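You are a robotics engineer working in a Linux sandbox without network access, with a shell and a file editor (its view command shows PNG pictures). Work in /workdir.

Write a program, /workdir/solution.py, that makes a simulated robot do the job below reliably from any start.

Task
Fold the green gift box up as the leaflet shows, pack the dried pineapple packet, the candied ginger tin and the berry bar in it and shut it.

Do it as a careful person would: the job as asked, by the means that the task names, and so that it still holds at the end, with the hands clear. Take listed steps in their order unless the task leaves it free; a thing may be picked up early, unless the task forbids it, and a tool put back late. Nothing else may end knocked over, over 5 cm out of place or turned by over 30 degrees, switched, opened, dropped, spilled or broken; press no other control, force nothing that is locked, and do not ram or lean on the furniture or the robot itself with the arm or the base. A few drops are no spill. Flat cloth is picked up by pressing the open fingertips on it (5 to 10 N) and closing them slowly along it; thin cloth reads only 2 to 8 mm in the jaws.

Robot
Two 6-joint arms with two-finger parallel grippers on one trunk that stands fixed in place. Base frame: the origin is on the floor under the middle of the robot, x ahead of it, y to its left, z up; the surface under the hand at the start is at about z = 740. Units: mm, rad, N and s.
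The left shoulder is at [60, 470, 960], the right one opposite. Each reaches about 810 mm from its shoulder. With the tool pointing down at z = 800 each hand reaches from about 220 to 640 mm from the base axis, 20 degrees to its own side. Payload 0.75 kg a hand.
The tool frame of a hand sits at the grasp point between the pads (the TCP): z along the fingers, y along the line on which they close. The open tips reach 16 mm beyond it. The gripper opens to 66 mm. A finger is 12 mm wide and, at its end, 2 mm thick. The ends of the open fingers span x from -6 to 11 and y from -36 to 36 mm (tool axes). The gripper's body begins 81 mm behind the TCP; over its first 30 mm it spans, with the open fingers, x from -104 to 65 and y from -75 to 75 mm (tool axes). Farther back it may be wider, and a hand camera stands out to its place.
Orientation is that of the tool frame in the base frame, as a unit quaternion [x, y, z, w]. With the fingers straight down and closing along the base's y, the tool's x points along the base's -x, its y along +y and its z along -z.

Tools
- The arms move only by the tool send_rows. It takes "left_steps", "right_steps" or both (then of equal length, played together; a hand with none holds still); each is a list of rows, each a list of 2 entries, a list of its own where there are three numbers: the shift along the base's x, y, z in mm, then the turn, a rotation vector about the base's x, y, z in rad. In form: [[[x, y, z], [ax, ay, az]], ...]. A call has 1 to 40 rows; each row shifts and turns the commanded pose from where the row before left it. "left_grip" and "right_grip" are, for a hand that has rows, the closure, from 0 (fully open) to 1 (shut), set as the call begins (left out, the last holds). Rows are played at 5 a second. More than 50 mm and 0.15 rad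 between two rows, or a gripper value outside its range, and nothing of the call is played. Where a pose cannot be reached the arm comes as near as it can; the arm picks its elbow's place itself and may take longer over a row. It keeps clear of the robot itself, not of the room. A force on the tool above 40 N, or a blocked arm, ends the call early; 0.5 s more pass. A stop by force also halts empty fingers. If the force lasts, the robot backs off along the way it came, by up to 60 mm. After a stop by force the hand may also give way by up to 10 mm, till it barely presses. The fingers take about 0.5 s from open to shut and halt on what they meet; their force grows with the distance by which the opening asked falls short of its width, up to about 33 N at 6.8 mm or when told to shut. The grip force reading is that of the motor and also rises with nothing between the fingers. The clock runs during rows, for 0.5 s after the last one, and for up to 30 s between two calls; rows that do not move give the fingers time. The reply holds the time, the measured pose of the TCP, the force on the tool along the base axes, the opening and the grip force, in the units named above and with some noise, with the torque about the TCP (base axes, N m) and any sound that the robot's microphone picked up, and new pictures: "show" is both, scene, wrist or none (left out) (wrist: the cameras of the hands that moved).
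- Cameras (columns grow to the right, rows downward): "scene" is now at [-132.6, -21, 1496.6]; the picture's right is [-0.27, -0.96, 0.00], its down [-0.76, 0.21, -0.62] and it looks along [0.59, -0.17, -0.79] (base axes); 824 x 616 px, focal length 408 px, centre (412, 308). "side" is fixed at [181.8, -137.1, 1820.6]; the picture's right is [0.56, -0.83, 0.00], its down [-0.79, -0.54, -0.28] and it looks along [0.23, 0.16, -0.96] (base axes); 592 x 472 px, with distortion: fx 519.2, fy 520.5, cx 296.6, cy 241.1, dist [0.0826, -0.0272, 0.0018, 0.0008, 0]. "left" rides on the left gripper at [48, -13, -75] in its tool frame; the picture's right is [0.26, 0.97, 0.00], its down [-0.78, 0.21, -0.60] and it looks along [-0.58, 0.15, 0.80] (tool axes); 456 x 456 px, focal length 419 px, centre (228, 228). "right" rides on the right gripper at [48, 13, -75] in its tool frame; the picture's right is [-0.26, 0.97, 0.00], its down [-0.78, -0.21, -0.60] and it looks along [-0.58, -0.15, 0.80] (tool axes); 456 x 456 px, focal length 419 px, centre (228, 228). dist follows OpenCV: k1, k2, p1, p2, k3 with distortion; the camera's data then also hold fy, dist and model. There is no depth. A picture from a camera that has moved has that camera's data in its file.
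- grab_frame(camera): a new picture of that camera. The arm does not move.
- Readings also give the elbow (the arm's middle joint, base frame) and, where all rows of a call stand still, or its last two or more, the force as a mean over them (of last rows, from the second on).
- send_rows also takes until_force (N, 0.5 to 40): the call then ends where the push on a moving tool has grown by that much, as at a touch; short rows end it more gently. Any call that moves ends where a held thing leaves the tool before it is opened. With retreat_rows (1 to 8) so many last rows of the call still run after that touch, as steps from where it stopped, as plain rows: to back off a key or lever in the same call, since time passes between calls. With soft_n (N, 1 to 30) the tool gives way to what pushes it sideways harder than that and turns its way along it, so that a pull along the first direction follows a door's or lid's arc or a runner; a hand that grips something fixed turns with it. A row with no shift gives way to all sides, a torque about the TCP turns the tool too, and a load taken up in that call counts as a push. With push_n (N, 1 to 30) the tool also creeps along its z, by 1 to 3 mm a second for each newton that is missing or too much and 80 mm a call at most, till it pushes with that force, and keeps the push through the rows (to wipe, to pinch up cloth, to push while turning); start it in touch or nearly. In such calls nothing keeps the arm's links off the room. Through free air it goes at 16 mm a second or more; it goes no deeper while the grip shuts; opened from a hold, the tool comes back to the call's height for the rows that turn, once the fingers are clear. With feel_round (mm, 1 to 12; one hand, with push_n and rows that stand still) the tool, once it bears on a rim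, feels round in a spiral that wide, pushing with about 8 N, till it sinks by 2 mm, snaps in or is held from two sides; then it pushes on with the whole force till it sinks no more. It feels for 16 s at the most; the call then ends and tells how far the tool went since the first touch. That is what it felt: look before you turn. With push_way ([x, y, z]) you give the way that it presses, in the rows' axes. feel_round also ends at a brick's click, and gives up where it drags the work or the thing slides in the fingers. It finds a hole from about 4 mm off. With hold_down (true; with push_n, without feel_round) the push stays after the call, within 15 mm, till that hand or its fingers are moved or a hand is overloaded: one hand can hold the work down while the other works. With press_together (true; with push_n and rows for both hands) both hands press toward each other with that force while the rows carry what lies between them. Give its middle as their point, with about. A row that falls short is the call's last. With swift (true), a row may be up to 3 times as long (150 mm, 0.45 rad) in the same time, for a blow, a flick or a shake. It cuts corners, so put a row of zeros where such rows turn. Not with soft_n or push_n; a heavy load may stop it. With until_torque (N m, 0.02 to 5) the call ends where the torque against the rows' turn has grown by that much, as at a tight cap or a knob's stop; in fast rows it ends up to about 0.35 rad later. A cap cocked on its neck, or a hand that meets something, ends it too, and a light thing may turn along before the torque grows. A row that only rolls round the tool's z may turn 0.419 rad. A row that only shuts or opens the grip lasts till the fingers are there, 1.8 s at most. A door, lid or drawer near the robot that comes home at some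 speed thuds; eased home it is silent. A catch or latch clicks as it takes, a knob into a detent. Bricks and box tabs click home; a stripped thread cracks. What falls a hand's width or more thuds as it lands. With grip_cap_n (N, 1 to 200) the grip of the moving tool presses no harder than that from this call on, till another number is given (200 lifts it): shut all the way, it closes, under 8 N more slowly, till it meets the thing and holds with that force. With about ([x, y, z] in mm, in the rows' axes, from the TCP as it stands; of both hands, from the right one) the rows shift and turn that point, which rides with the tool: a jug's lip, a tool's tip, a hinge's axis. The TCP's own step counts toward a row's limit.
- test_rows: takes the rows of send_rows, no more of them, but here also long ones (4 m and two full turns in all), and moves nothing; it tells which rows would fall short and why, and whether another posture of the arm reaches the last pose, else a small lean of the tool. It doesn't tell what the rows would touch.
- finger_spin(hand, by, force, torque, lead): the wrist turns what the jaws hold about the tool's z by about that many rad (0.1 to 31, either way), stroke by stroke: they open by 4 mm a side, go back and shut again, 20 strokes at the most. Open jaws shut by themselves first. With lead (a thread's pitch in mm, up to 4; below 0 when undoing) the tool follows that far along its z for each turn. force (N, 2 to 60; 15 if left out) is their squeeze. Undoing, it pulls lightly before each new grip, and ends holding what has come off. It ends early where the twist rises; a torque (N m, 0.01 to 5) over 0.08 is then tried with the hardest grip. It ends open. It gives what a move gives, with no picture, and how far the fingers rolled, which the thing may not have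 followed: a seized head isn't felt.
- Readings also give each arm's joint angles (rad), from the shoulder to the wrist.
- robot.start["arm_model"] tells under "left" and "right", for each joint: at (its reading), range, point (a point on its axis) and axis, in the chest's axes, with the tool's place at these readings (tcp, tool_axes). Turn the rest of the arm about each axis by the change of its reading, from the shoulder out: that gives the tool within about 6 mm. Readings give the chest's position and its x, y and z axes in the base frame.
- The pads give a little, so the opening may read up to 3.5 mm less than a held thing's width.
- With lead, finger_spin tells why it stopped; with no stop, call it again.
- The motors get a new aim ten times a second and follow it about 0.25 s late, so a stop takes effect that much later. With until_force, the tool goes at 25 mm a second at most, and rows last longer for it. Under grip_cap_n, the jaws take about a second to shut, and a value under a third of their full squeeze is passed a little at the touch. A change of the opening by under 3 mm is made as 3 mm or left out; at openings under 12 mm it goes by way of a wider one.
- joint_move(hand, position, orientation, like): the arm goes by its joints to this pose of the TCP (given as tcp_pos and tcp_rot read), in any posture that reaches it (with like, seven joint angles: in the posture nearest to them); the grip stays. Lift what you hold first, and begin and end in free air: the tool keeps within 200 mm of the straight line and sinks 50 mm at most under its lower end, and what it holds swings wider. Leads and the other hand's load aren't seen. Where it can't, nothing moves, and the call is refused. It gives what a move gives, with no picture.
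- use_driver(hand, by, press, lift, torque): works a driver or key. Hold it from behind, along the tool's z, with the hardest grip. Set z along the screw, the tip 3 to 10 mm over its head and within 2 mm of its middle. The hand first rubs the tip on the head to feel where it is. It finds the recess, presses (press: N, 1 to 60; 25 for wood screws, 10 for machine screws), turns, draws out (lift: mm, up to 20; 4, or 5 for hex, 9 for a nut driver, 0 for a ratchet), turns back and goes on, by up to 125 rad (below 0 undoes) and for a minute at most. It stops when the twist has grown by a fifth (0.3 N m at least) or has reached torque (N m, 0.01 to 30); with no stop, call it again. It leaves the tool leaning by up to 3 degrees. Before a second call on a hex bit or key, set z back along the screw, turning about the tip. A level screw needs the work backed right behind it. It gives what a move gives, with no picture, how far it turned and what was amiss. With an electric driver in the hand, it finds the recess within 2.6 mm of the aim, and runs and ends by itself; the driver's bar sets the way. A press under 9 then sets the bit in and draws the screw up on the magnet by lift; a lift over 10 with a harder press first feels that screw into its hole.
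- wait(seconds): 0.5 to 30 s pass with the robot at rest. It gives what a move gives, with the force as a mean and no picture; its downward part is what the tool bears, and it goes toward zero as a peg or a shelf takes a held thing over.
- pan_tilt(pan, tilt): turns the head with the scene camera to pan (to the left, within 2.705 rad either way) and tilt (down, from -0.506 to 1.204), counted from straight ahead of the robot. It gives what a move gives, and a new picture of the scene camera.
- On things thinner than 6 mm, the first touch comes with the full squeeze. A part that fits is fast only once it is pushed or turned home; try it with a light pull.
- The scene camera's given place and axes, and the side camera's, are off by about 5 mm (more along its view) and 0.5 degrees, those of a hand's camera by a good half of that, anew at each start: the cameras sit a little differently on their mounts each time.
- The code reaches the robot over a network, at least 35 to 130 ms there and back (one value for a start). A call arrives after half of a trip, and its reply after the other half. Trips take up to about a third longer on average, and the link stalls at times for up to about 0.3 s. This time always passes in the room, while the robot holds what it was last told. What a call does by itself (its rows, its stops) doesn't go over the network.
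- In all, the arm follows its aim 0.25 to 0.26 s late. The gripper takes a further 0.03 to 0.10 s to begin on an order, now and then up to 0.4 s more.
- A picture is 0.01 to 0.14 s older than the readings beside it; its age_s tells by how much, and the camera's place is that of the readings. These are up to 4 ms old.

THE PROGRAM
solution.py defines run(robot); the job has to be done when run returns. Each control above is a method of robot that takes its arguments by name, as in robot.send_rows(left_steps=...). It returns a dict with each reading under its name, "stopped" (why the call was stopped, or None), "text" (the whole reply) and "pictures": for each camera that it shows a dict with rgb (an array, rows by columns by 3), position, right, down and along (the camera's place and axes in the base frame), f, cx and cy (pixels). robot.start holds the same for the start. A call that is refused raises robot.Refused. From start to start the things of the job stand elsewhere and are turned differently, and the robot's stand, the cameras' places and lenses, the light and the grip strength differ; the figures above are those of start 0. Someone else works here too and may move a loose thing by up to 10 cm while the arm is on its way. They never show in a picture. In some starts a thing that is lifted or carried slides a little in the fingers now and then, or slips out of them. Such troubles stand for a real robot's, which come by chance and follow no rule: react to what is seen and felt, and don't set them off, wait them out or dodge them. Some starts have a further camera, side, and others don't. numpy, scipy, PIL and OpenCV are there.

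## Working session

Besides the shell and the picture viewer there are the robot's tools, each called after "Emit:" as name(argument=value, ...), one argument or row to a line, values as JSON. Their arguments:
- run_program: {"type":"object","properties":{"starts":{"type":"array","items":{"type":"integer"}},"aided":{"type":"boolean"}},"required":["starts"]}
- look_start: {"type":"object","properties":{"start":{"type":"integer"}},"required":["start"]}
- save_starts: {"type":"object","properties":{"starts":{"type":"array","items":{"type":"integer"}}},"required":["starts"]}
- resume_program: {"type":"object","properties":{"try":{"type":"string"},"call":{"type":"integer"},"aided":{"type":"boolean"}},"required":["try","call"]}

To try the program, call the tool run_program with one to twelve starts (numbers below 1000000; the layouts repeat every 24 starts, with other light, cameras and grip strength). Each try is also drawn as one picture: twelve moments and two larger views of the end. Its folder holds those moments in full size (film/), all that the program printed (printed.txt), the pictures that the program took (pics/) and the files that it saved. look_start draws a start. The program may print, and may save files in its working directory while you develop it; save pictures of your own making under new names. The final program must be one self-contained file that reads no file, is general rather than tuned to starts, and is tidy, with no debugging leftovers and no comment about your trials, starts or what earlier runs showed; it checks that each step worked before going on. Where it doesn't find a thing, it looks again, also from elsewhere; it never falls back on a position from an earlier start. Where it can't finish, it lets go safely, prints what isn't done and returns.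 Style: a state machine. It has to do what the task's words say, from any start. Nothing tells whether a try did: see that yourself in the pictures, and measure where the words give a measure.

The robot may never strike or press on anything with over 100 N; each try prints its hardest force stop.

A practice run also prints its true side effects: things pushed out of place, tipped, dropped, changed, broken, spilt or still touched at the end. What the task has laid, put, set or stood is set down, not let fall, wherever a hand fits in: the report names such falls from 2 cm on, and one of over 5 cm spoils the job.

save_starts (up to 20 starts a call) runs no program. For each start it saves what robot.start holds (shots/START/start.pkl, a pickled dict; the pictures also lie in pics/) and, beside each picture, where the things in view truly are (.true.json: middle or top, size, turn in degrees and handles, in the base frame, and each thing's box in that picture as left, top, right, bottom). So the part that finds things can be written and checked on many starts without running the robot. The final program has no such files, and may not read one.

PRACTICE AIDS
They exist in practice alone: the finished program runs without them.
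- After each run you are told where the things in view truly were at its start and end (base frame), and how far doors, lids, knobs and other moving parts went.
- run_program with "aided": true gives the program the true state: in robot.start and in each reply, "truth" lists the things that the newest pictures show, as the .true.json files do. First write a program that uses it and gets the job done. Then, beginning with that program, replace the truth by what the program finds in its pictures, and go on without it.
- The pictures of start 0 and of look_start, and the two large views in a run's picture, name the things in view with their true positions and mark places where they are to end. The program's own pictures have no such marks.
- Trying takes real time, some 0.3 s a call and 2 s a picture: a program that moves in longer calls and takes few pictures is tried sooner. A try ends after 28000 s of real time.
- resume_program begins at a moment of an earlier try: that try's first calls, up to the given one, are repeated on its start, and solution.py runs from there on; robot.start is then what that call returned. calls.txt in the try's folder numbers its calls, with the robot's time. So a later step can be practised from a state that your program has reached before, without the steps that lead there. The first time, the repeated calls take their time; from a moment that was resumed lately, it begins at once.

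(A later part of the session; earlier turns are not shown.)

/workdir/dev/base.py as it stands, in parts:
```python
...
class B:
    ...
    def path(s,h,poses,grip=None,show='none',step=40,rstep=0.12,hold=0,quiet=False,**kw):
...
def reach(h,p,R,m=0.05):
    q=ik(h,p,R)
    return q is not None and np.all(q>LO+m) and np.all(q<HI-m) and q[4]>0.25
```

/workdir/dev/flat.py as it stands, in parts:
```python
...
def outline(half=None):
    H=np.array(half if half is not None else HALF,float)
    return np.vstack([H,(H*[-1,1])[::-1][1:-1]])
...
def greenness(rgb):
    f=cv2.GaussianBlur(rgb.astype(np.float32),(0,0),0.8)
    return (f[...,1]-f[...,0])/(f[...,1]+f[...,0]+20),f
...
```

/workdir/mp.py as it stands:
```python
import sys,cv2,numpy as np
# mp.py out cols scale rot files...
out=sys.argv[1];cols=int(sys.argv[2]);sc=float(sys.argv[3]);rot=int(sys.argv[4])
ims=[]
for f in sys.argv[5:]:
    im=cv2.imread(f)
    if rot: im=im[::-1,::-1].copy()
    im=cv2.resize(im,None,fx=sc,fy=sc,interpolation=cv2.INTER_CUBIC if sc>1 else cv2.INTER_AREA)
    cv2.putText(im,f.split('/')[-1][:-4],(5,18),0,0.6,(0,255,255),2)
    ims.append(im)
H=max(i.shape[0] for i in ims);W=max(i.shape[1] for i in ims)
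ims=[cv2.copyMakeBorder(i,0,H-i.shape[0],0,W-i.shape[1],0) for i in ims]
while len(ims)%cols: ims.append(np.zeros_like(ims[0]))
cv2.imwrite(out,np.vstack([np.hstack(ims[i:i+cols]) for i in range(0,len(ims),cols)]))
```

```bash
cd /workdir; mkdir -p src; cat > src/10_geom.py <<'E'
import numpy as np
import cv2
from scipy.ndimage import map_coordinates
from scipy.optimize import least_squares
from scipy.spatial import ConvexHull, cKDTree
from scipy.spatial.transform import Rotation

DEG = np.pi / 180
TABLE = 740.0
HANDS = ("left", "right")
DOWN = np.diag([-1.0, 1.0, -1.0])


class Failed(Exception):
    """A step of the job that cannot be completed."""


# ---------------------------------------------------------------- geometry

def vec(*values):
    return np.array(values, float)


def unit(v):
    v = np.asarray(v, float)
    return v / np.linalg.norm(v)


def rot(v):
    return cv2.Rodrigues(np.asarray(v, float))[0]


def rotvec(R):
    return Rotation.from_matrix(R).as_rotvec()


def rx(a):
    c, s = np.cos(a), np.sin(a)
    return np.array([[1, 0, 0], [0, c, -s], [0, s, c]])


def ry(a):
    c, s = np.cos(a), np.sin(a)
    return np.array([[c, 0, s], [0, 1, 0], [-s, 0, c]])


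def rz(a):
    c, s = np.cos(a), np.sin(a)
    return np.array([[c, -s, 0], [s, c, 0], [0, 0, 1]])


def wrap(a):
    return (a + np.pi) % (2 * np.pi) - np.pi


def tool_frame(along, closing):
    """Tool axes with the fingers along one direction and the jaws closing near another."""
    z = unit(along)
    y = unit(np.asarray(closing, float) - z * np.dot(closing, z))
    return np.column_stack([np.cross(y, z), y, z])

E
cat > src/20_arm.py <<'E'

# ---------------------------------------------------------------- the arms

SHOULDER = {"left": vec(60, 470, 960), "right": vec(60, -470, 960)}
JOINT_LOW = vec(-3.05, -1.81, 0.035, -3.05, -1.83, -3.05)
JOINT_HIGH = vec(3.05, 1.221, 3.10, 3.05, 2.199, 3.05)
UPPER_ARM, FOREARM, HAND_LENGTH = vec(59.55, 0, 300), 300.0, 199.7
TIP = vec(2.8, 0, 16.2)  # middle of the finger ends in the tool frame
OPEN = 66.0


def forward(hand, q, joints=False):
    """Nominal tool pose; with joints, also a point on each joint axis and the axes."""
    R0 = rz(q[0])
    R1 = R0 @ ry(q[1])
    R2 = R1 @ ry(q[2])
    R3 = R2 @ rz(q[3])
    R = R3 @ ry(q[4]) @ rz(q[5])
    shoulder = SHOULDER[hand]
    elbow = shoulder + R1 @ UPPER_ARM
    wrist = elbow + FOREARM * R2[:, 2]
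    p = wrist + HAND_LENGTH * R[:, 2]
    if not joints:
        return p, R
    return (p, R, np.array([shoulder, shoulder, elbow, elbow, wrist, wrist]),
            np.array([[0, 0, 1], R0[:, 1], R0[:, 1], R2[:, 2], R3[:, 1], R[:, 2]]))


def inverse(hand, p, R):
    """Nominal joint angles with the elbow up, or None beyond the arm's reach."""
    w = p - HAND_LENGTH * R[:, 2] - SHOULDER[hand]
    upper, crank = np.linalg.norm(UPPER_ARM), np.arctan2(UPPER_ARM[0], UPPER_ARM[2])
    c = (w @ w - upper ** 2 - FOREARM ** 2) / (2 * upper * FOREARM)
    if abs(c) > 1:
        return None
    bend = np.arccos(c)
    q0 = np.arctan2(w[1], w[0])
    q1 = np.arctan2(np.hypot(w[0], w[1]), w[2]) - np.arctan2(FOREARM * np.sin(bend), upper + FOREARM * c) - crank
    M = (rz(q0) @ ry(q1 + bend + crank)).T @ R
    return vec(q0, q1, bend + crank, np.arctan2(M[1, 2], M[0, 2]),
               np.arccos(np.clip(M[2, 2], -1, 1)), np.arctan2(M[2, 1], -M[2, 0]))


def jacobian(hand, q):
    p, _, points, axes = forward(hand, q, True)
    return np.cross(axes, p - points).T


def finger_corners(gap, side):
    """Corners of one wedge-shaped finger in the tool frame."""
    corners = [(x, y, 16.3) for x in (-2.2, 7.9) for y in (0.1, 1.75)]
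    corners += [(x, y, -40) for x in (-20.7, 19.1) for y in (5.2, 26.8)]
    return (np.array(corners) + (0, gap / 2, 0)) * (1, side, 1)


def picture_pose(picture):
    axes = np.column_stack([picture["right"], picture["down"], picture["along"]])
    return np.array(picture["position"], float), Rotation.from_matrix(axes).as_matrix()


class Arm:
    """One arm: its calibration, its latest reading and the slack of its joints."""

    # joint zeros (rad), base shift (mm), base tilt (rad), camera shift (mm), camera turn (rad)
    ERROR_SIZE = np.r_[vec(2, 1, 1, 4, 1.5, 2) * DEG, 4, 4, 1.5, 0.4 * DEG, 0.4 * DEG, 3, 3, 3, [0.8 * DEG] * 3]

    def __init__(self, name, start):
        self.name = name
        self.side = 1 if name == "left" else -1
        self.error = np.zeros(17)
        self.read(start)
        p, R = forward(name, self.q)
        c, C = picture_pose(start["pictures"][name])
        self.camera_at, self.camera_axes = R.T @ (c - p), R.T @ C
        self.command = self.q.copy()   # joint angles of the commanded pose
        self.goal = self.q.copy()      # where that command is meant to bring the joints
        self.way = np.ones(6)          # the way each joint last turned
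        self.trim = np.zeros(6)

    def read(self, reply):
        p = np.array(reply[self.name + "_tcp_pos"], float)
        q = inverse(self.name, p, Rotation.from_quat(reply[self.name + "_tcp_rot"]).as_matrix())
        if q is None:
            flip = np.where([1, 0, 0, 1, 0, 1], -self.side, 1)
            q = np.array(reply[self.name + "_joint angles"])[[0, 1, 3, 4, 5, 6]] * flip
        self.q = q
        self.gap = reply[self.name + "_finger_gap"]
        self.force = np.array(reply[self.name + "_ft_force"], float)

    def pose(self, q=None, error=None):
        """True pose of the tool at the given joint readings."""
        e = self.error if error is None else error
        p, R = forward(self.name, (self.q if q is None else q) + e[:6])
        tilt = rot((e[9], e[10], 0))
        return SHOULDER[self.name] + tilt @ (p - SHOULDER[self.name]) + e[6:9], tilt @ R

    def tip(self, q=None):
        p, R = self.pose(q)
        return p + R @ TIP

    def camera_in_tool(self, error=None):
        e = self.error if error is None else error
        return self.camera_at + e[11:14], self.camera_axes @ rot(e[14:17])

    def camera(self, picture, error=None):
        """True pose of the hand camera when it took the picture."""
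        c, C = picture_pose(picture)
        R = C @ self.camera_axes.T
        q = inverse(self.name, c - R @ self.camera_at, R)
        p, R = self.pose(q, error)
        at, axes = self.camera_in_tool(error)
        return p + R @ at, R @ axes

    def solve(self, p, R, margin=0.045):
        """Joint readings at which the tool truly has this pose, or None."""
        e = self.error
        tilt = rot((e[9], e[10], 0))
        q = inverse(self.name, SHOULDER[self.name] + tilt.T @ (p - e[6:9] - SHOULDER[self.name]), tilt.T @ R)
        if q is None:
            return None
        q = q - e[:6]
        upper = JOINT_HIGH - margin * vec(1, 0.2, 1, 1, 1, 1)
        if np.any(q < JOINT_LOW + margin) or np.any(q > upper) or q[2] < 0.33 or q[4] < 0.2:
            return None
        return q

    def slack(self, q):
        """Middle and half width of the band of commands that leave the joints at q."""
        _, R, points, axes = forward(self.name, q, True)
        masses = ((0.8, 0.3 * points[1] + 0.7 * points[2]), (0.73, 0.4 * points[2] + 0.6 * points[4]),
                  (0.77, points[4] + 108 * R[:, 2] - 17 * R[:, 0]))
        shoulder, elbow = (abs(sum(m * np.cross(at - points[j], (0, 0, -0.00981)) @ axes[j]
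                                   for m, at in masses[j - 1:])) for j in (1, 2))
        return (vec(0, -0.145 * shoulder, -0.14 * elbow, 0, 0, 0) * DEG,
                vec(0.08, 0.103 * shoulder, 0.11 * elbow, 0.14, 0.16, 0.12) * DEG)

    def aim(self, q, compensate=True):
        """The command that takes the joints from the last goal on to q."""
        moving = abs(q - self.goal) > 0.02 * DEG
        self.way = np.where(moving, np.sign(q - self.goal), self.way)
        self.goal = np.where(moving, q, self.goal)
        middle, half = self.slack(q)
        return q + middle + self.trim + (self.way * half if compensate else 0)


class Mover:
    """Moves both arms along true poses and keeps their readings."""

    def __init__(self, robot):
        self.robot = robot
        self.arms = {name: Arm(name, robot.start) for name in HANDS}
        self.reply = robot.start
        self.heard = []

    def note(self, reply):
        self.reply = reply
        for arm in self.arms.values():
            arm.read(reply)
        return reply

    def synchronise(self, name):
        """Give the arm an absolute command, so that relative rows start from a known one."""
        arm = self.arms[name]
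        p, R = forward(name, arm.q)
        self.note(self.robot.joint_move(hand=name, position=p.tolist(),
                                        orientation=Rotation.from_matrix(R).as_quat().tolist()))
        arm.command, arm.goal = inverse(name, p, R), arm.q.copy()

    def line(self, name, poses, step=25.0, turn=0.1):
        """Joint goals along straight lines through the poses."""
        arm = self.arms[name]
        p0, R0 = arm.pose(arm.goal)
        goals = []
        for p, R in poses:
            w = rotvec(R @ R0.T)
            n = int(np.ceil(max(np.linalg.norm(p - p0) / step, np.linalg.norm(w) / turn, 1e-6)))
            goals += [arm.solve(p0 + (p - p0) * t, rot(w * t) @ R0) for t in np.arange(1, n + 1) / n]
            p0, R0 = p, R
        if any(q is None for q in goals) or abs(np.diff([arm.goal] + goals, axis=0)).max() > 1:
            raise Failed(f"the {name} arm cannot follow a way to {np.round(poses[-1][0])}")
        return goals

    def swing(self, name, q):
        """Joint goals straight to q in joint space."""
        q0 = self.arms[name].goal
        n = int(np.ceil(max(abs((q - q0) / vec(0.05, 0.05, 0.06, 0.12, 0.1, 0.13))))) + 1
        return [q0 + (q - q0) * t for t in np.arange(1, n + 1) / n]

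    def play(self, goals, gaps=None, rest=1, compensate=True, **options):
        """Run lists of joint goals, one per hand, side by side."""
        count = max(len(g) for g in goals.values())
        commands = {}
        for name, own in goals.items():
            arm = self.arms[name]
            commands[name] = [arm.command] + [arm.aim(q, compensate) for q in own]
            commands[name] += [commands[name][-1]] * (count - len(own))
        self.send(commands, gaps, rest, **options)

    def send(self, commands, gaps=None, rest=1, **options):
        """Turn lists of joint commands into rows and send them."""
        rows = {name: [] for name in commands}
        poses = {name: [forward(name, q) for q in own] for name, own in commands.items()}
        for k in range(1, len(next(iter(poses.values())))):
            moves = {name: (own[k][0] - own[k - 1][0], rotvec(own[k][1] @ own[k - 1][1].T))
                     for name, own in poses.items()}
            n = 1 + int(max(max(np.linalg.norm(d) / 48, np.linalg.norm(w) / 0.145) for d, w in moves.values()))
            for name, (d, w) in moves.items():
                rows[name] += [[(d / n).tolist(), (w / n).tolist()]] * n
        for name in rows:
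            rows[name] += [[[0, 0, 0], [0, 0, 0]]] * rest
            self.arms[name].command = commands[name][-1]
        for first in range(0, len(next(iter(rows.values()))), 40):
            call = {name + "_steps": own[first:first + 40] for name, own in rows.items()}
            for name, gap in (gaps or {}).items():
                call[name + "_grip"] = float(np.clip(1 - gap / OPEN, 0, 1))
            reply = self.note(self.robot.send_rows(**call, **options))
            if reply["stopped"]:
                raise Failed(f"a move was stopped: {reply['stopped']}")

    def go(self, name, *poses, gap=None, step=25.0, turn=0.1, **options):
        self.play({name: self.line(name, poses, step, turn)}, None if gap is None else {name: gap}, **options)

    def grip(self, name, gap, rest=4, **options):
        self.send({name: [self.arms[name].command]}, {name: gap}, rest, **options)

    def settle(self, name, tolerance=0.7, tries=5):
        """In free air, trim the command until the fingertips truly are at the goal."""
        arm = self.arms[name]
        for _ in range(tries):
            if np.linalg.norm(arm.tip() - arm.tip(arm.goal)) < tolerance:
                break
            miss = arm.goal - arm.q
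            miss[abs(miss) * np.maximum(np.linalg.norm(jacobian(name, arm.q), axis=0), 60) < 0.25] = 0
            way = np.where(miss == 0, arm.way, np.sign(miss))
            arm.trim += miss * np.where(way == arm.way, 1, 0.5)
            arm.way = way
            self.send({name: [arm.command, arm.aim(arm.goal)]})

    def picture(self, camera):
        return self.robot.grab_frame(camera=camera)["pictures"][camera]

E
python3 - <<'E'
import json,numpy as np
H=np.round(json.load(open('/workdir/dev/half.json')),1);print([tuple(map(float,h)) for h in H])
E
cat > src/30_flat.py <<'E'

# ---------------------------------------------------------------- the flat blank

CARD = 1.5
# Right half of the blank's outline. Box frame: origin under the middle of the floor, y toward the lid.
HALF_OUTLINE = np.array([
    (0, -90.2), (3.9, -91.1), (5.9, -92), (9.3, -95.4), (11.2, -101), (83.5, -101), (84.8, -99.5), (105.4, -98),
    (130.3, -83.6), (130.2, -57.4), (125.1, -52), (135.4, -51.9), (136.7, -48.9), (189, -45.8), (189, 45.8),
    (136.7, 48.9), (135.4, 51.9), (125.1, 52), (130.2, 57.4), (130.2, 83.5), (105.4, 97.9), (84.8, 99.5),
    (77.1, 101.8), (90.6, 107.1), (100.6, 115.8), (111.2, 130.4), (119.2, 145.2), (119.2, 181.2), (78.5, 195.5),
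    (77.1, 199.9), (73.4, 201.1), (73.2, 224.3), (71.4, 231.8), (66.9, 238.4), (60.6, 242.9), (52.9, 245), (0, 245)])
OUTLINE = np.vstack([HALF_OUTLINE, (HALF_OUTLINE * (-1, 1))[-2:0:-1]])


def along_polygon(corners, step):
    """Evenly spread points on a counter-clockwise polygon, and the outward normals there."""
    points, normals = [], []
    for a, b in zip(corners, np.roll(corners, -1, axis=0)):
        n = max(1, int(np.linalg.norm(b - a) / step))
        points.append(a + np.outer((np.arange(n) + 0.5) / n, b - a))
        normals.append(np.tile(unit((b[1] - a[1], a[0] - b[0])), (n, 1)))
    return np.vstack(points), np.vstack(normals)


RIM, RIM_NORMALS = along_polygon(OUTLINE, 0.5)
RIM_TREE = cKDTree(RIM)


class View:
    """A picture with the pose of the camera that took it."""

    def __init__(self, picture, pose=None):
        self.picture = picture
        self.at, self.axes = pose or picture_pose(picture)
        self.f, self.centre = picture["f"], vec(picture["cx"], picture["cy"]) - 0.5
        self.image = cv2.GaussianBlur(picture["rgb"].astype(np.float32), (0, 0), 0.8)
        red, green = self.image[..., 0], self.image[..., 1]
        self.greenness = (green - red) / (green + red + 20)

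    def project(self, points):
        local = (np.asarray(points, float) - self.at) @ self.axes
        return local[..., :2] / np.maximum(local[..., 2:], 1) * self.f + self.centre

    def rays(self, pixels):
        return np.column_stack([(pixels - self.centre) / self.f, np.ones(len(pixels))])

    def on_level(self, pixels, z, pose=None):
        """Where the pixels' rays meet the level z, and their depths there."""
        at, axes = pose or (self.at, self.axes)
        rays = self.rays(pixels) @ axes.T
        depth = (z - at[2]) / np.minimum(rays[:, 2], -1e-3)
        return at[:2] + rays[:, :2] * depth[:, None], depth

    def from_above(self, image, corner, size, scale, z):
        """The image on the level z, as a map whose rows run along y and whose columns run along x."""
        x, y = np.meshgrid(corner[0] + scale * np.arange(size[0]), corner[1] + scale * np.arange(size[1]))
        pixels = self.project(np.dstack([x, y, np.full(x.shape, z)])).astype(np.float32)
        return cv2.remap(image, pixels[..., 0], pixels[..., 1], cv2.INTER_LINEAR)

    def card_mask(self):
        mask = (self.greenness > 0.08) & (self.image[..., 1] > 1.12 * self.image[..., 2])
        return cv2.morphologyEx(mask.astype(np.uint8), cv2.MORPH_OPEN, np.ones((3, 3)))

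    def wood_mask(self):
        mask = (self.greenness < -0.04) & (self.image[..., 0] > 1.3 * self.image[..., 2]) & (self.image[..., 0] > 55)
        return cv2.morphologyEx(mask.astype(np.uint8), cv2.MORPH_OPEN, np.ones((3, 3)))

    def card_border(self):
        """Sub-pixel points where green card meets the wooden table."""
        contours = [c[:, 0] for c in cv2.findContours(self.card_mask(), cv2.RETR_EXTERNAL, cv2.CHAIN_APPROX_NONE)[0]
                    if len(c) > 60]
        if not contours:
            return np.zeros((0, 2))
        u, v = np.vstack(contours).T
        height, width = self.greenness.shape
        keep = cv2.dilate(self.wood_mask(), np.ones((9, 9)))[v, u] > 0
        keep &= (u > 3) & (v > 3) & (u < width - 4) & (v < height - 4)
        u, v = u[keep], v[keep]
        normals = -np.column_stack([cv2.Sobel(self.greenness, -1, 1, 0, ksize=5)[v, u],
                                    cv2.Sobel(self.greenness, -1, 0, 1, ksize=5)[v, u]])
        normals /= np.linalg.norm(normals, axis=1, keepdims=True) + 1e-9
        pixels, shifts = np.column_stack([u, v]), np.arange(-4, 4.01, 0.25)
        profile = sample(self.image[..., 1] - self.image[..., 0], pixels[:, None] + normals[:, None] * shifts[:, None])
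        profile, good = profile - (profile[:, :1] + profile[:, -1:]) / 2, (profile[:, 0] > 5) & (profile[:, -1] < -5)
        k, i = np.argmax(profile < 0, axis=1).clip(1), np.arange(len(pixels))
        shift = shifts[k - 1] + 0.25 * profile[i, k - 1] / (profile[i, k - 1] - profile[i, k] + 1e-9)
        return (pixels + normals * shift.clip(-4, 4)[:, None])[good]


def sample(image, pixels):
    return map_coordinates(image, [pixels[..., 1], pixels[..., 0]], order=1, mode="nearest")


def to_local(points, place):
    """Table points in the frame that a place (x, y, yaw) sets."""
    return (points - place[:2]) @ rz(place[2])[:2, :2]


def to_table(points, place):
    return np.asarray(points) @ rz(place[2])[:2, :2].T + place[:2]


def fit_outline(seen, start, prior, scales):
    """Match border points to the blank's outline. seen(x) gives them in the box frame, with their pixel weights."""
    x = np.array(start, float)
    for scale in scales:
        near = RIM_TREE.query(seen(x)[0])[1]

        def misses(y):
            points, weight = seen(y)
            return np.r_[((points - RIM[near]) * RIM_NORMALS[near]).sum(1) * weight, prior(y) * min(scale, 1)]

        x = least_squares(misses, x, loss="cauchy", f_scale=scale, max_nfev=6, x_scale="jac").x
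    points, weight = seen(x)
    return x, RIM_TREE.query(points)[0] * weight


def find_blank(view):
    """Place (x, y, yaw) of the flat blank in a scene picture, or None."""
    corner, size, scale = vec(0, -750), (200, 310), 4.0
    card, wood = (view.from_above(mask.astype(np.float32), corner, size, scale, TABLE)
                  for mask in (view.card_mask(), view.wood_mask()))
    evidence, best = cv2.copyMakeBorder(card - wood, 70, 70, 70, 70, cv2.BORDER_CONSTANT), (0, None)
    for yaw in np.arange(0, 360, 3) * DEG:
        shape = np.zeros((141, 141), np.float32)
        cv2.fillPoly(shape, [np.int32(np.round(to_table(OUTLINE, vec(0, 0, yaw)) / scale + 70))], 1)
        _, score, _, where = cv2.minMaxLoc(cv2.matchTemplate(evidence, shape / shape.sum(), cv2.TM_CCORR))
        if score > best[0]:
            best = score, np.r_[corner + scale * np.array(where), yaw]
    if best[0] < 0.55:
        return None
    points, depth = view.on_level(view.card_border(), TABLE + CARD)
    near = RIM_TREE.query(to_local(points, best[1]))[0] < 20
    if near.sum() < 150:
        return None
    place, misses = fit_outline(lambda x: (to_local(points[near], x), view.f / depth[near]), best[1],
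                                lambda x: x[:0], (4, 3, 2, 1, 1))
    return np.r_[place[:2], wrap(place[2])] if np.mean(misses < 2.5) > 0.7 else None


def shifted(pose, x):
    """A camera pose moved by x[:3] and turned by x[3:]."""
    return pose[0] + x[:3], rot(x[3:]) @ pose[1]


def locate_camera(view, border, place, size):
    """True camera pose from the blank's border, and the border points that agree with it."""
    def seen(x):
        points, depth = view.on_level(border, TABLE + CARD, shifted((view.at, view.axes), x))
        return to_local(points, place), view.f / depth.clip(100)

    x, misses = fit_outline(seen, np.zeros(6), lambda x: x / size, (50, 30, 20, 15, 10, 7, 5, 3, 2, 1, 1))
    return shifted((view.at, view.axes), x), misses < 1.5


def finger_edges(arm, image, gap):
    """Points on the fingers' silhouettes in a brightness image: for each, its finger, its edge and its pixel."""
    f, centre = image["f"], vec(image["cx"], image["cy"]) - 0.5
    at, axes = arm.camera_in_tool()
    found = []
    for side in (-1, 1):
        local = (finger_corners(gap, side) - at) @ axes
        pixels = local[:, :2] / local[:, 2:] * f + centre
        hull = ConvexHull(pixels).vertices
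        for a, b in zip(hull, np.roll(hull, -1)):
            length = np.linalg.norm(pixels[b] - pixels[a])
            if min(a, b) > 3 or length < 20:
                continue
            way = (pixels[b] - pixels[a]) / length
            normal = vec(way[1], -way[0])
            along = np.arange(7, length - 7, 2.0) if max(a, b) < 4 else np.arange(12, 130, 4.0)
            line = pixels[a] + np.outer(along, way) if a < 4 else pixels[b] - np.outer(along, way)
            line = line[(line.min(1) > 12) & (line.max(1) < 2 * centre[0] - 12)]
            found.append((side, a, b, line, normal))
    return found


def finger_points(arm, views, gap):
    """Silhouette points of the open fingers, from pictures with changing backgrounds."""
    brightness = np.mean([view.image[..., 1] for view in views], axis=0)
    change = cv2.GaussianBlur(np.log(brightness + 10), (0, 0), 0.5)
    found = []
    edges = finger_edges(arm, views[0].picture, gap)
    for side in (-1, 1):
        own = [edge for edge in edges if edge[0] == side]
        line = np.vstack([edge[3] for edge in own])
        normal = np.vstack([np.tile(edge[4], (len(edge[3]), 1)) for edge in own])
        grid = np.mgrid[-30:31, -30:31].reshape(2, -1).T[:, None]
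        step = sample(change, line + 3 * normal + grid) - sample(change, line - 3 * normal + grid)
        offset = grid[np.argmax(np.minimum(step, 0.5).mean(1))]
        shifts = np.arange(-6, 6.01, 0.25)
        for _, a, b, line, normal in own:
            slope = np.gradient(sample(brightness, (line + offset)[:, None] + np.outer(shifts, normal)), axis=1)
            weight = np.maximum(slope - 0.5 * slope.max(1, keepdims=True), 0) + 1e-9
            found.append((side, a, b, line + offset + np.outer(weight @ shifts / weight.sum(1), normal)))
    return found


def finger_misses(arm, error, points, view, gap):
    at, axes = arm.camera_in_tool(error)
    misses = []
    for side, a, b, pixels in points:
        local = (finger_corners(gap, side)[[a, b]] - at) @ axes
        ends = local[:, :2] / local[:, 2:] * view.f + view.centre
        way = unit(ends[1] - ends[0])
        misses.append((pixels - ends[0]) @ vec(way[1], -way[0]))
    return np.concatenate(misses)


def calibrate(arm, pictures, place):
    """Fit an arm's errors to pictures of the flat blank and of its own fingers. Tells whether they agree."""
    views = [View(picture, arm.camera(picture)) for picture in pictures]
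    fingers = finger_points(arm, views, arm.gap)
    shots = []
    for view in views:
        border = view.card_border()
        border = border[::max(1, len(border) // 250)]
        if len(border) < 80:
            continue
        pose, good = locate_camera(view, border, place, np.r_[[12] * 3, [4 * DEG] * 3])
        if good.mean() > 0.7:
            border = border[good][::2]
            near = RIM_TREE.query(to_local(view.on_level(border, TABLE + CARD, pose)[0], place))[1]
            shots.append((view, border, near))
    if len(shots) < 5:
        return False

    def misses(x):
        error, out = x * arm.ERROR_SIZE, []
        for view, border, near in shots:
            points, depth = view.on_level(border, TABLE + CARD, arm.camera(view.picture, error))
            out.append(((to_local(points, place) - RIM[near]) * RIM_NORMALS[near]).sum(1) * view.f / depth)
        return np.r_[np.concatenate(out), finger_misses(arm, error, fingers, views[0], arm.gap), x]

    x = least_squares(misses, arm.error / arm.ERROR_SIZE, loss="soft_l1", f_scale=3, max_nfev=12).x
    fit = least_squares(misses, x, loss="cauchy", max_nfev=12)
    arm.error = fit.x * arm.ERROR_SIZE
    trace("calib", arm.name, len(shots), np.median(abs(fit.fun)), np.mean(abs(fit.fun) < 1.5), np.median(abs(finger_misses(arm, arm.error, fingers, views[0], arm.gap))), fit.x)
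    return np.mean(abs(fit.fun) < 1.5) > 0.85

E
cat > src/00_dev.py <<'E'
import pickle, sys, time, json
import numpy as np
np.set_printoptions(precision=2,suppress=True,linewidth=200)
_OUT=[None]
def trace(*a):
    if _OUT[0] is None: print(*a)
    else: print(*[round(float(x),2) if isinstance(x,(float,np.floating)) else x for x in a],file=_OUT[0],flush=True)
E
cat > t1.py <<'E'
import sys; sys.path.insert(0,'/workdir')
exec(''.join(open('/workdir/src/'+f).read() for f in ('00_dev.py','10_geom.py','20_arm.py','30_flat.py')))
for i in range(24):
    d=pickle.load(open(f'shots/{i}/start.pkl','rb'));T={}
    import glob
    for f in glob.glob(f'shots/{i}/pics/*.true.json'):
        for t in json.load(open(f))['things']: T[t['name']]=t
    t0=time.time();pl=find_blank(View(d['pictures']['scene']));b=T['green gift box']
    print(i,None if pl is None else np.r_[pl[:2]-b['centre'][:2],wrap(pl[2]-b['yaw']*DEG)/DEG],'%.1f'%(time.time()-t0),end=' | ')
for run in ('005_start3','005_start7'):
    L=pickle.load(open(f'runs/{run}/log.pkl','rb'))
    sc=[e['r']['pictures']['scene'] for e in L[1:] if 'scene' in e['r'].get('pictures',{})][0]
    pl=find_blank(View(sc));print(pl)
    for h in HANDS:
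        P=[e['r']['pictures'][h] for e in L[1:] if h in e['r'].get('pictures',{})]
        A=[]
        for sub in (P[:8],P[8:16],P[16:]):
            arm=Arm(h,L[0]['r']);t0=time.time();ok=calibrate(arm,sub,pl);print(ok,time.time()-t0);A.append(arm)
        for p,R in ((vec(350,50*arm.side,780),DOWN),(vec(400,-50*arm.side,780),rx(-.7*arm.side)@DOWN)):
            q=A[0].solve(p,R);print([a.tip(q)-A[0].tip(q) for a in A[1:]])
E
python3 t1.py
```

```text
[(-0.0, -90.2), (3.9, -91.1), (5.9, -92.0), (9.3, -95.4), (10.2, -98.4), (11.2, -101.0), (82.7, -101.0), (84.8, -99.5), (105.4, -98.0), (130.3, -83.6), (130.2, -57.5), (125.2, -52.1), (135.5, -52.0), (136.8, -49.0), (189.0, -45.9), (189.0, 45.7), (136.6, 48.7), (135.2, 51.7), (125.0, 51.8), (130.2, 57.3), (130.2, 83.4), (105.3, 97.8), (82.5, 99.3), (84.7, 100.3), (77.1, 101.8), (90.6, 107.1), (100.6, 115.8), (111.2, 130.4), (119.2, 145.2), (119.2, 181.2), (78.5, 195.5), (77.1, 199.9), (73.4, 201.1), (73.2, 224.3), (71.4, 231.8), (66.9, 238.4), (60.6, 242.9), (52.9, 245.0), (0.0, 245.1)]
0 [ 3.33  4.1  -0.68] 0.2 | 1 [0.59 1.96 0.7 ] 0.2 | 2 [ 2.61 -1.15  0.65] 0.2 | 3 [-2.06 -2.15 -0.96] 0.2 | 4 [-0.03 -7.54 -0.49] 0.2 | 5 [ 9.22 -0.59 -0.47] 0.2 | 6 [-12.62  -3.02   0.38] 0.2 | 7 [-5.01 -2.2  -0.46] 0.2 | 8 [-4.99 -3.6   0.54] 0.2 | 9 [8.43 0.98 0.07] 0.2 | 10 [-6.98 -4.65  0.71] 0.2 | 11 [ 2.78 -1.79  0.06] 0.2 | 12 [-5.46 10.14 -0.3 ] 0.2 | 13 [-7.6  10.59  0.19] 0.2 | 14 [5.55 1.6  0.32] 0.2 | 15 [-1.13  9.79 -0.51] 0.2 | 16 [12.41  2.62  0.13] 0.2 | 17 [-0.49  7.24 -0.03] 0.2 | 18 [4.79 1.01 0.91] 0.2 | 19 [ 3.41  1.29 -0.16] 0.2 | 20 [7.43 3.26 0.05] 0.2 | 21 [-12.34  10.71   0.28] 0.2 | 22 [ 5.89 -9.51 -0.52] 0.2 | 23 [ 9.01 -1.93  0.48] 0.2 | [398.98 -47.13  -2.27]
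calib left 8 0.256860065113958 0.9984139571768438 0.4071682108456385 [-1.02 -0.04 -0.85  1.17  0.86 -1.26  0.8  -0.36 -1.15  0.15  1.56  1.45  0.36 -1.45  0.09  0.08  0.18]
True 0.9030132293701172
calib left 8 0.23948611598099276 0.9947877885331348 0.23243009283357732 [-1.06 -0.18 -0.91  1.17  0.9  -1.29  0.92 -0.22 -0.95  0.57  1.82  1.43  0.35 -1.42  0.06  0.1   0.15]
True 0.8205764293670654
calib left 8 0.22627174889714782 0.9955123410620793 0.32251916045057916 [-0.98 -0.21 -0.83  1.16  0.81 -1.12  0.65 -0.35 -0.49  0.5   2.07  1.4   0.22 -1.41  0.07  0.33  0.11]
True 0.7951605319976807
[array([-0.13,  0.24,  0.07]), array([-0.34,  0.33,  0.38])]
[array([-0.32,  0.09, -0.  ]), array([0.07, 0.6 , 0.3 ])]
calib right 8 0.19278705365162987 0.99637943519189 0.17719459366652673 [ 0.19  0.43 -0.19 -0.66 -0.42  1.5  -2.36  0.58 -0.13  0.22 -0.49 -0.09  0.28  0.14 -0.55 -0.08  0.49]
True 0.7676815986633301
calib right 8 0.255160332320767 0.9947722180731889 0.2565111577540117 [ 0.18  0.03 -0.09 -0.66 -0.39  1.42 -2.33  0.7  -0.41 -0.46  0.05 -0.08  0.38  0.12 -0.64 -0.24  0.57]
True 0.8570094108581543
calib right 8 0.18376493173589362 0.9971850809289233 0.17913648921764214 [ 0.16  0.37 -0.19 -0.67 -0.39  1.47 -2.37  0.67 -0.59  0.25 -0.39 -0.08  0.26  0.11 -0.56 -0.03  0.52]
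True 0.7531344890594482
[array([-0.26, -0.01, -0.37]), array([ 0.4 ,  0.02, -0.19])]
[array([-0.22,  0.09, -0.49]), array([ 0.35,  0.07, -0.16])]
[ 421.79 -110.08   -2.  ]
calib left 8 0.20618620754915404 0.9992169146436961 0.13563880784018403 [ 0.34 -0.1  -0.36 -0.9  -0.53  0.3  -0.97  1.24  0.39 -0.19  1.    1.71 -0.63 -1.32 -0.27  0.45 -0.23]
True 0.871967077255249
calib left 7 0.2561661455255868 0.9974704890387859 0.12138797206721436 [ 0.28 -0.   -0.09 -0.96 -0.54  0.26 -0.5   1.24  0.03 -0.51  0.11  1.7  -0.64 -1.35 -0.25  0.46 -0.23]
True 0.7619802951812744
calib left 8 0.26780403643884904 0.9952681388012619 0.23523301665847063 [ 0.33  0.32 -0.55 -0.95 -0.43  0.26 -0.92  1.23  0.43 -0.56  0.08  1.71 -0.58 -1.43 -0.21  0.37 -0.13]
True 0.8673303127288818
[array([0.46, 0.13, 0.18]), array([ 0.39, -0.33,  0.14])]
[array([ 0.63, -0.13,  0.41]), array([ 0.38, -0.6 ,  0.37])]
calib right 8 0.2523604130015581 0.9879518072289156 0.28549034637531523 [-0.86  0.15  0.54  1.19  0.46 -0.95 -0.54 -0.87  0.39  0.68 -0.95  0.1   0.62  0.09 -0.14 -0.33  0.19]
True 0.8272061347961426
calib right 7 0.19047902728808092 0.990748528174937 0.2229778272377344 [-0.94  0.36  0.39  1.18  0.55 -1.03 -0.67 -0.76  0.03  1.09 -1.21  0.08  0.67  0.07 -0.07 -0.43  0.17]
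True 0.8754134178161621
calib right 8 0.2536212097108074 0.99581589958159 0.27395652987721936 [-0.98  0.41  0.4   1.18  0.45 -1.07 -0.8  -0.78  0.96  1.15 -0.74  0.09  0.69  0.08 -0.12 -0.48  0.15]
True 0.7953212261199951
[array([ 0.84, -0.11, -0.04]), array([ 0.46, -0.22,  0.06])]
[array([0.81, 0.03, 0.07]), array([ 0.87, -0.51,  0.04])]
```

```bash
cd /workdir; sed -i 's/\* DEG, 4, 4, 1.5, 0.4/* DEG, 9, 9, 1.5, 0.4/' src/20_arm.py; cat > src/90_exp.py <<'E'

# ---- experiment helpers
SHORT={'front wall':'F','back wall':'B','lid':'Lid','tuck flap':'Tk'}
for s_,c_ in (('left','l'),('right','r')):
    for a_,b_ in (('front ear','FE'),('back ear','BE'),('outer wall','O'),('wall top','T'),('inner wall','I'),('lid wing','W')): SHORT[s_+' '+a_]=c_+b_
def truth_text(r):
    out=[]
    for t in r.get('truth',[]):
        n=t['name']
        if n=='green gift box': out.append('box%s yaw%s tilt%s'%(t['centre'],t['yaw'],t['tilt']))
        elif n.startswith('green') and 'now' in t: out.append('%s=%.0f'%(SHORT[n[15:]],t['now']))
    return ' '.join(sorted(out))
class Spy:
    def __init__(s,robot): s.robot=robot; s.start=robot.start; s.Refused=robot.Refused; s.n=0; s.last=robot.start; s.keys=set(robot.start)
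    def __getattr__(s,name):
        f=getattr(s.robot,name)
        def call(**k):
            r=f(**k); s.last=r
            if name not in('grab_frame','test_rows'): s.n+=1
            for line in r['text'].split('\n'):
                if line.split(':')[0] not in s.keys and 'joints allow' not in line and name!='grab_frame': trace('   TEXT',line)
            return r
        return call
class Lab(Mover):
    def __init__(s,robot):
        _OUT[0]=open('out.txt','w'); super().__init__(Spy(robot)); s.k=0; s.place=None; s.shots=[]
    def park(s,name):
        a=s.arms[name]; p,R=a.pose()
        if p[2]<930: s.go(name,(vec(p[0],p[1],930)-30*R[:,2]*vec(1,1,0),R))
        s.play({name:s.swing(name,a.solve(vec(270,400*a.side,1030),DOWN))})
    def head(s,x,y):
        s.note(s.robot.pan_tilt(pan=float(np.arctan2(y,x+150)),tilt=float(np.arctan2(750,np.hypot(x+140,y)))))
        return s.reply['pictures']['scene']
    def calib(s,name,place):
        a=s.arms[name];rng=np.random.default_rng(3);pics=[];at,axes=a.camera_in_tool()
        for yaw,lean in ((-1.1,0.0),(-.6,.6),(0,0.1),(.5,.6),(1.1,0.1),(.7,.4),(0,.7),(-.6,.2)):
            for _ in range(300):
                R=rot(np.r_[rng.normal(0,.15,2)+vec(-lean*a.side,0),0])@rz(yaw+rng.normal(0,.1))@DOWN
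                tg=np.r_[to_table(rng.uniform(-1,1,2)*(90,50),place),TABLE]
                p=tg-(R@axes)[:,2]*rng.uniform(240,400)-R@at;q=a.solve(p,R,.1)
                if q is not None and p[2]>860 and 240<p[0]<520 and (R@axes)[2,2]<-.6: break
            else: continue
            s.play({name:s.swing(name,q)},{name:OPEN},rest=2,show='wrist');pics.append(s.reply['pictures'][name])
        return calibrate(a,pics,place)
    def setup(s):
        for h in HANDS: s.park(h); s.synchronise(h)
        s.place=find_blank(View(s.head(380,-50)));trace('place',s.place,truth_text(s.reply))
        for h in HANDS: s.calib(h,s.place); s.park(h)
    def W(s,x,y,z): return np.r_[to_table(vec(x,y),s.place),TABLE+z]
    def D(s,x,y,z): return rz(s.place[2])@vec(x,y,z)
    def B(s,p): return np.r_[to_local(p[:2],s.place),p[2]-TABLE]
    def T(s,tip,along,closing,off=(0,0,0)):
        R=tool_frame(s.D(*along),s.D(*closing)); return s.W(*tip)-R@(TIP+off),R
    def reach(s,name,pose,gap=None):
        q=s.arms[name].solve(*pose)
        if q is None: raise Failed('unreachable %s %s'%(name,pose[0]))
        s.play({name:s.swing(name,q)},None if gap is None else {name:gap})
    def st(s,name,tag=''):
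        a=s.arms[name];trace(tag,name,'goal',s.B(a.tip(a.goal)),'is',s.B(a.tip()),'F',rz(-s.place[2])@a.force,'gap',a.gap,'n',s.robot.n,truth_text(s.reply))
    def snap(s,tag,cams=('scene',)):
        for c in cams:
            r=s.robot.grab_frame(camera=c);p=r['pictures'][c];im=p['rgb'][...,::-1]
            s.shots.append(dict(tag=tag,cam=c,pic=p,truth=r.get('truth'),q={h:a.q.copy() for h,a in s.arms.items()},gap={h:a.gap for h,a in s.arms.items()},place=s.place.copy()))
            if c in('scene','side'):
                u,v=np.int32(View(p).project(s.W(0,30,30)));im=cv2.copyMakeBorder(im,200,200,200,200,0)[v+200-114:v+200+114,u+200-114:u+200+114];im=cv2.resize(im,None,fx=2,fy=2,interpolation=cv2.INTER_CUBIC)
            im=cv2.convertScaleAbs(im,alpha=1.35);cv2.imwrite('s%02d_%s.png'%(s.k,tag),im);s.k+=1
        trace('snap',tag,truth_text(r))
    def keep(s,tag):
        pickle.dump(dict(arms={h:dict(a.__dict__) for h,a in s.arms.items()},place=s.place,n=s.robot.n),open('state_%s.pkl'%tag,'wb'));trace('KEEP',tag,'call',s.robot.n)
    def load(s,run,tag):
        d=pickle.load(open('/workdir/runs/%s/state_%s.pkl'%(run,tag),'rb'));s.place=d['place'];s.robot.n=d['n']
        for h in HANDS: s.arms[h].__dict__.update(d['arms'][h])
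def run(robot):
    if 'left' not in robot.start.get('pictures',{}) or 'right' not in robot.start['pictures']:
        robot.start['pictures']={h:robot.grab_frame(camera=h)['pictures'][h] for h in HANDS}
    s=Lab(robot)
    try: exp(s)
    except Exception:
        import traceback; trace(traceback.format_exc())
    pickle.dump(dict(shots=s.shots,arms={h:dict(a.__dict__) for h,a in s.arms.items()}),open('shots.pkl','wb'))
E
cat > mk.sh <<'E'
#!/bin/bash
# mk.sh  : builds solution.py from src + experiment on stdin
cd /workdir; cat src/[0-4]*.py src/90_exp.py - > solution.py; python3 -m py_compile solution.py
E
cat > last.sh <<'E'
#!/bin/bash
cd /workdir; D=${2:-$(ls -d runs/* | tail -1)}; echo $D; cut -c1-260 $D/out.txt
ls $D/s[0-9]*.png >/dev/null 2>&1 && python3 mp.py v/a.png 4 ${1:-0.8} 0 $D/s[0-9]*.png
E
chmod +x mk.sh last.sh; ./mk.sh <<'E'
def exp(s):
    s.setup();s.keep('cal')
    h='left';al=(0,0,-1);cl=(1,0,0)
    for c in ((1,0,0),(-1,0,0)):
        if s.arms[h].solve(*s.T((0,0,40),al,c)) is not None and abs(s.arms[h].solve(*s.T((0,0,40),al,c))[5])<1.7: cl=c
    s.reach(h,s.T((0,0,100),al,cl),gap=66);s.st(h);s.settle(h);s.st(h)
    s.go(h,s.T((0,0,20),al,cl));s.st(h);s.settle(h);s.st(h)
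    s.go(h,s.T((0,0,6),al,cl));s.st(h);s.settle(h);s.st(h)
    for z in (3,0,-3,-8,-15,-25): s.go(h,s.T((0,0,z),al,cl));s.st(h)
    s.go(h,s.T((0,0,-15),al,cl));s.st(h)
    s.snap('press',('scene','left'))
    p0=s.place.copy();goal=vec(350,0,-np.pi/2);poses=[]
    for t in np.linspace(0,1,8)[1:]:
        s.place=p0+(goal-p0)*t;poses.append(s.T((0,0,-15),al,cl))
    s.go(h,*poses);s.st(h);s.snap('drag',('scene','left'))
    s.go(h,s.T((0,0,30),al,cl));s.st(h);s.park(h)
    s.place=find_blank(View(s.picture('scene')));trace(s.place,s.place[2]/DEG);s.snap('after',('scene','side'));s.keep('canon')
E
```

```text
(no output)
```

Emit:
run_program(
  starts=[12],
  aided=true,
)

```text
start 12: the program ran to its end; ended at 113 s after 42 calls; force stops 1, the hardest at 40 N; side effects: giftbox is still touched; picture: runs/007_start12/film.png
truly, at the start (base frame, mm): green gift box middle [368.0, 4.0, 741.0], turned -112.0 degrees; dried pineapple packet middle [271.0, 241.0, 753.0], turned 171.0 degrees; green gift box inside top [371.0, 3.0, 742.0], turned -112.0 degrees; candied ginger tin middle [461.0, 250.0, 753.0], turned 5.0 degrees; berry bar middle [565.0, 259.0, 750.0], turned 122.0 degrees; lamp post middle [531.0, 348.0, 835.0], turned -90.0 degrees; lamp post middle [531.0, 402.0, 835.0], turned -90.0 degrees; green gift box right outer wall middle [326.0, -99.0, 741.0], turned to -0.0 degrees (shut 90.0, open 0.0); kale marker middle [415.0, 375.0, 775.0], turned -90.0 degrees; basil marker middle [465.0, 375.0, 775.0], turned -90.0 degrees; green gift box right wall top middle [316.0, -124.0, 741.0], turned to -0.0 degrees (shut 90.0, open 0.0); green gift box back wall middle [438.0, -24.0, 741.0], turned to -0.0 degrees (shut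 90.0, open 0.0); green gift box right back ear middle [398.0, -121.0, 741.0], turned to 0.0 degrees (shut 90.0, open 0.0); green gift box front wall middle [297.0, 32.0, 741.0], turned to 0.0 degrees (shut 90.0, open 0.0); green gift box right front ear middle [259.0, -66.0, 741.0], turned to -0.0 degrees (shut 90.0, open 0.0); chard marker middle [365.0, 375.0, 775.0], turned -90.0 degrees
truly, at the end (base frame, mm): green gift box middle [371.0, -1.0, 741.0], turned -111.0 degrees; dried pineapple packet middle [271.0, 241.0, 753.0], turned 171.0 degrees; green gift box inside top [375.0, -3.0, 742.0], turned -111.0 degrees; candied ginger tin middle [461.0, 250.0, 753.0], turned 5.0 degrees; berry bar middle [565.0, 259.0, 750.0], turned 122.0 degrees; green gift box back wall middle [442.0, -28.0, 741.0], turned to 0.0 degrees (shut 90.0, open 0.0); green gift box front wall middle [301.0, 26.0, 741.0], turned to 0.6 degrees (shut 90.0, open 0.0); green gift box right outer wall middle [331.0, -105.0, 741.0], turned to 0.2 degrees (shut 90.0, open 0.0); green gift box left outer wall middle [411.0, 102.0, 741.0], turned to 0.3 degrees (shut 90.0, open 0.0); green gift box right back ear middle [403.0, -126.0, 741.0], turned to 0.0 degrees (shut 90.0, open 0.0); green gift box left back ear middle [479.0, 70.0, 741.0], turned to 0.0 degrees (shut 90.0, open 0.0); green gift box right front ear middle [264.0, -73.0, 741.0], turned to 0.0 degrees (shut 90.0, open 0.0); green gift box left front ear middle [340.0, 124.0, 741.0], turned to 0.4 degrees (shut 90.0, open 0.0); green gift box right wall top middle [322.0, -130.0, 741.0], turned to -0.0 degrees (shut 90.0, open 0.0); green gift box left wall top middle [421.0, 128.0, 741.0], turned to -0.0 degrees (shut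 90.0, open 0.0); green gift box lid middle [512.0, -55.0, 741.0], turned to -0.0 degrees (shut 90.0, open 0.0)
truly, parts that move: green gift box right outer wall turns from 90 (shut) to 0 (open) degrees: -0 at the start, -0 to 0.2 on the way, 0.2 at the end; green gift box right wall top turns from 90 (shut) to 0 (open) degrees: -0 at the start, -0 to -0 on the way, -0 at the end; green gift box back wall turns from 90 (shut) to 0 (open) degrees: -0 at the start, -0 to 0.1 on the way, 0 at the end; green gift box right back ear turns from 90 (shut) to 0 (open) degrees: 0 at the start, 0 to 0 on the way, 0 at the end; green gift box front wall turns from 90 (shut) to 0 (open) degrees: 0 at the start, 0 to 0.6 on the way, 0.6 at the end; green gift box right front ear turns from 90 (shut) to 0 (open) degrees: -0 at the start, -0 to -0 on the way, 0 at the end; green gift box right inner wall turns from 90 (shut) to 0 (open) degrees: -0 at the start, -0 to -0 on the way, -0 at the end; green gift box left front ear turns from 90 (shut) to 0 (open) degrees: -0 at the start, -0 to 0.4 on the way, 0.4 at the end
```

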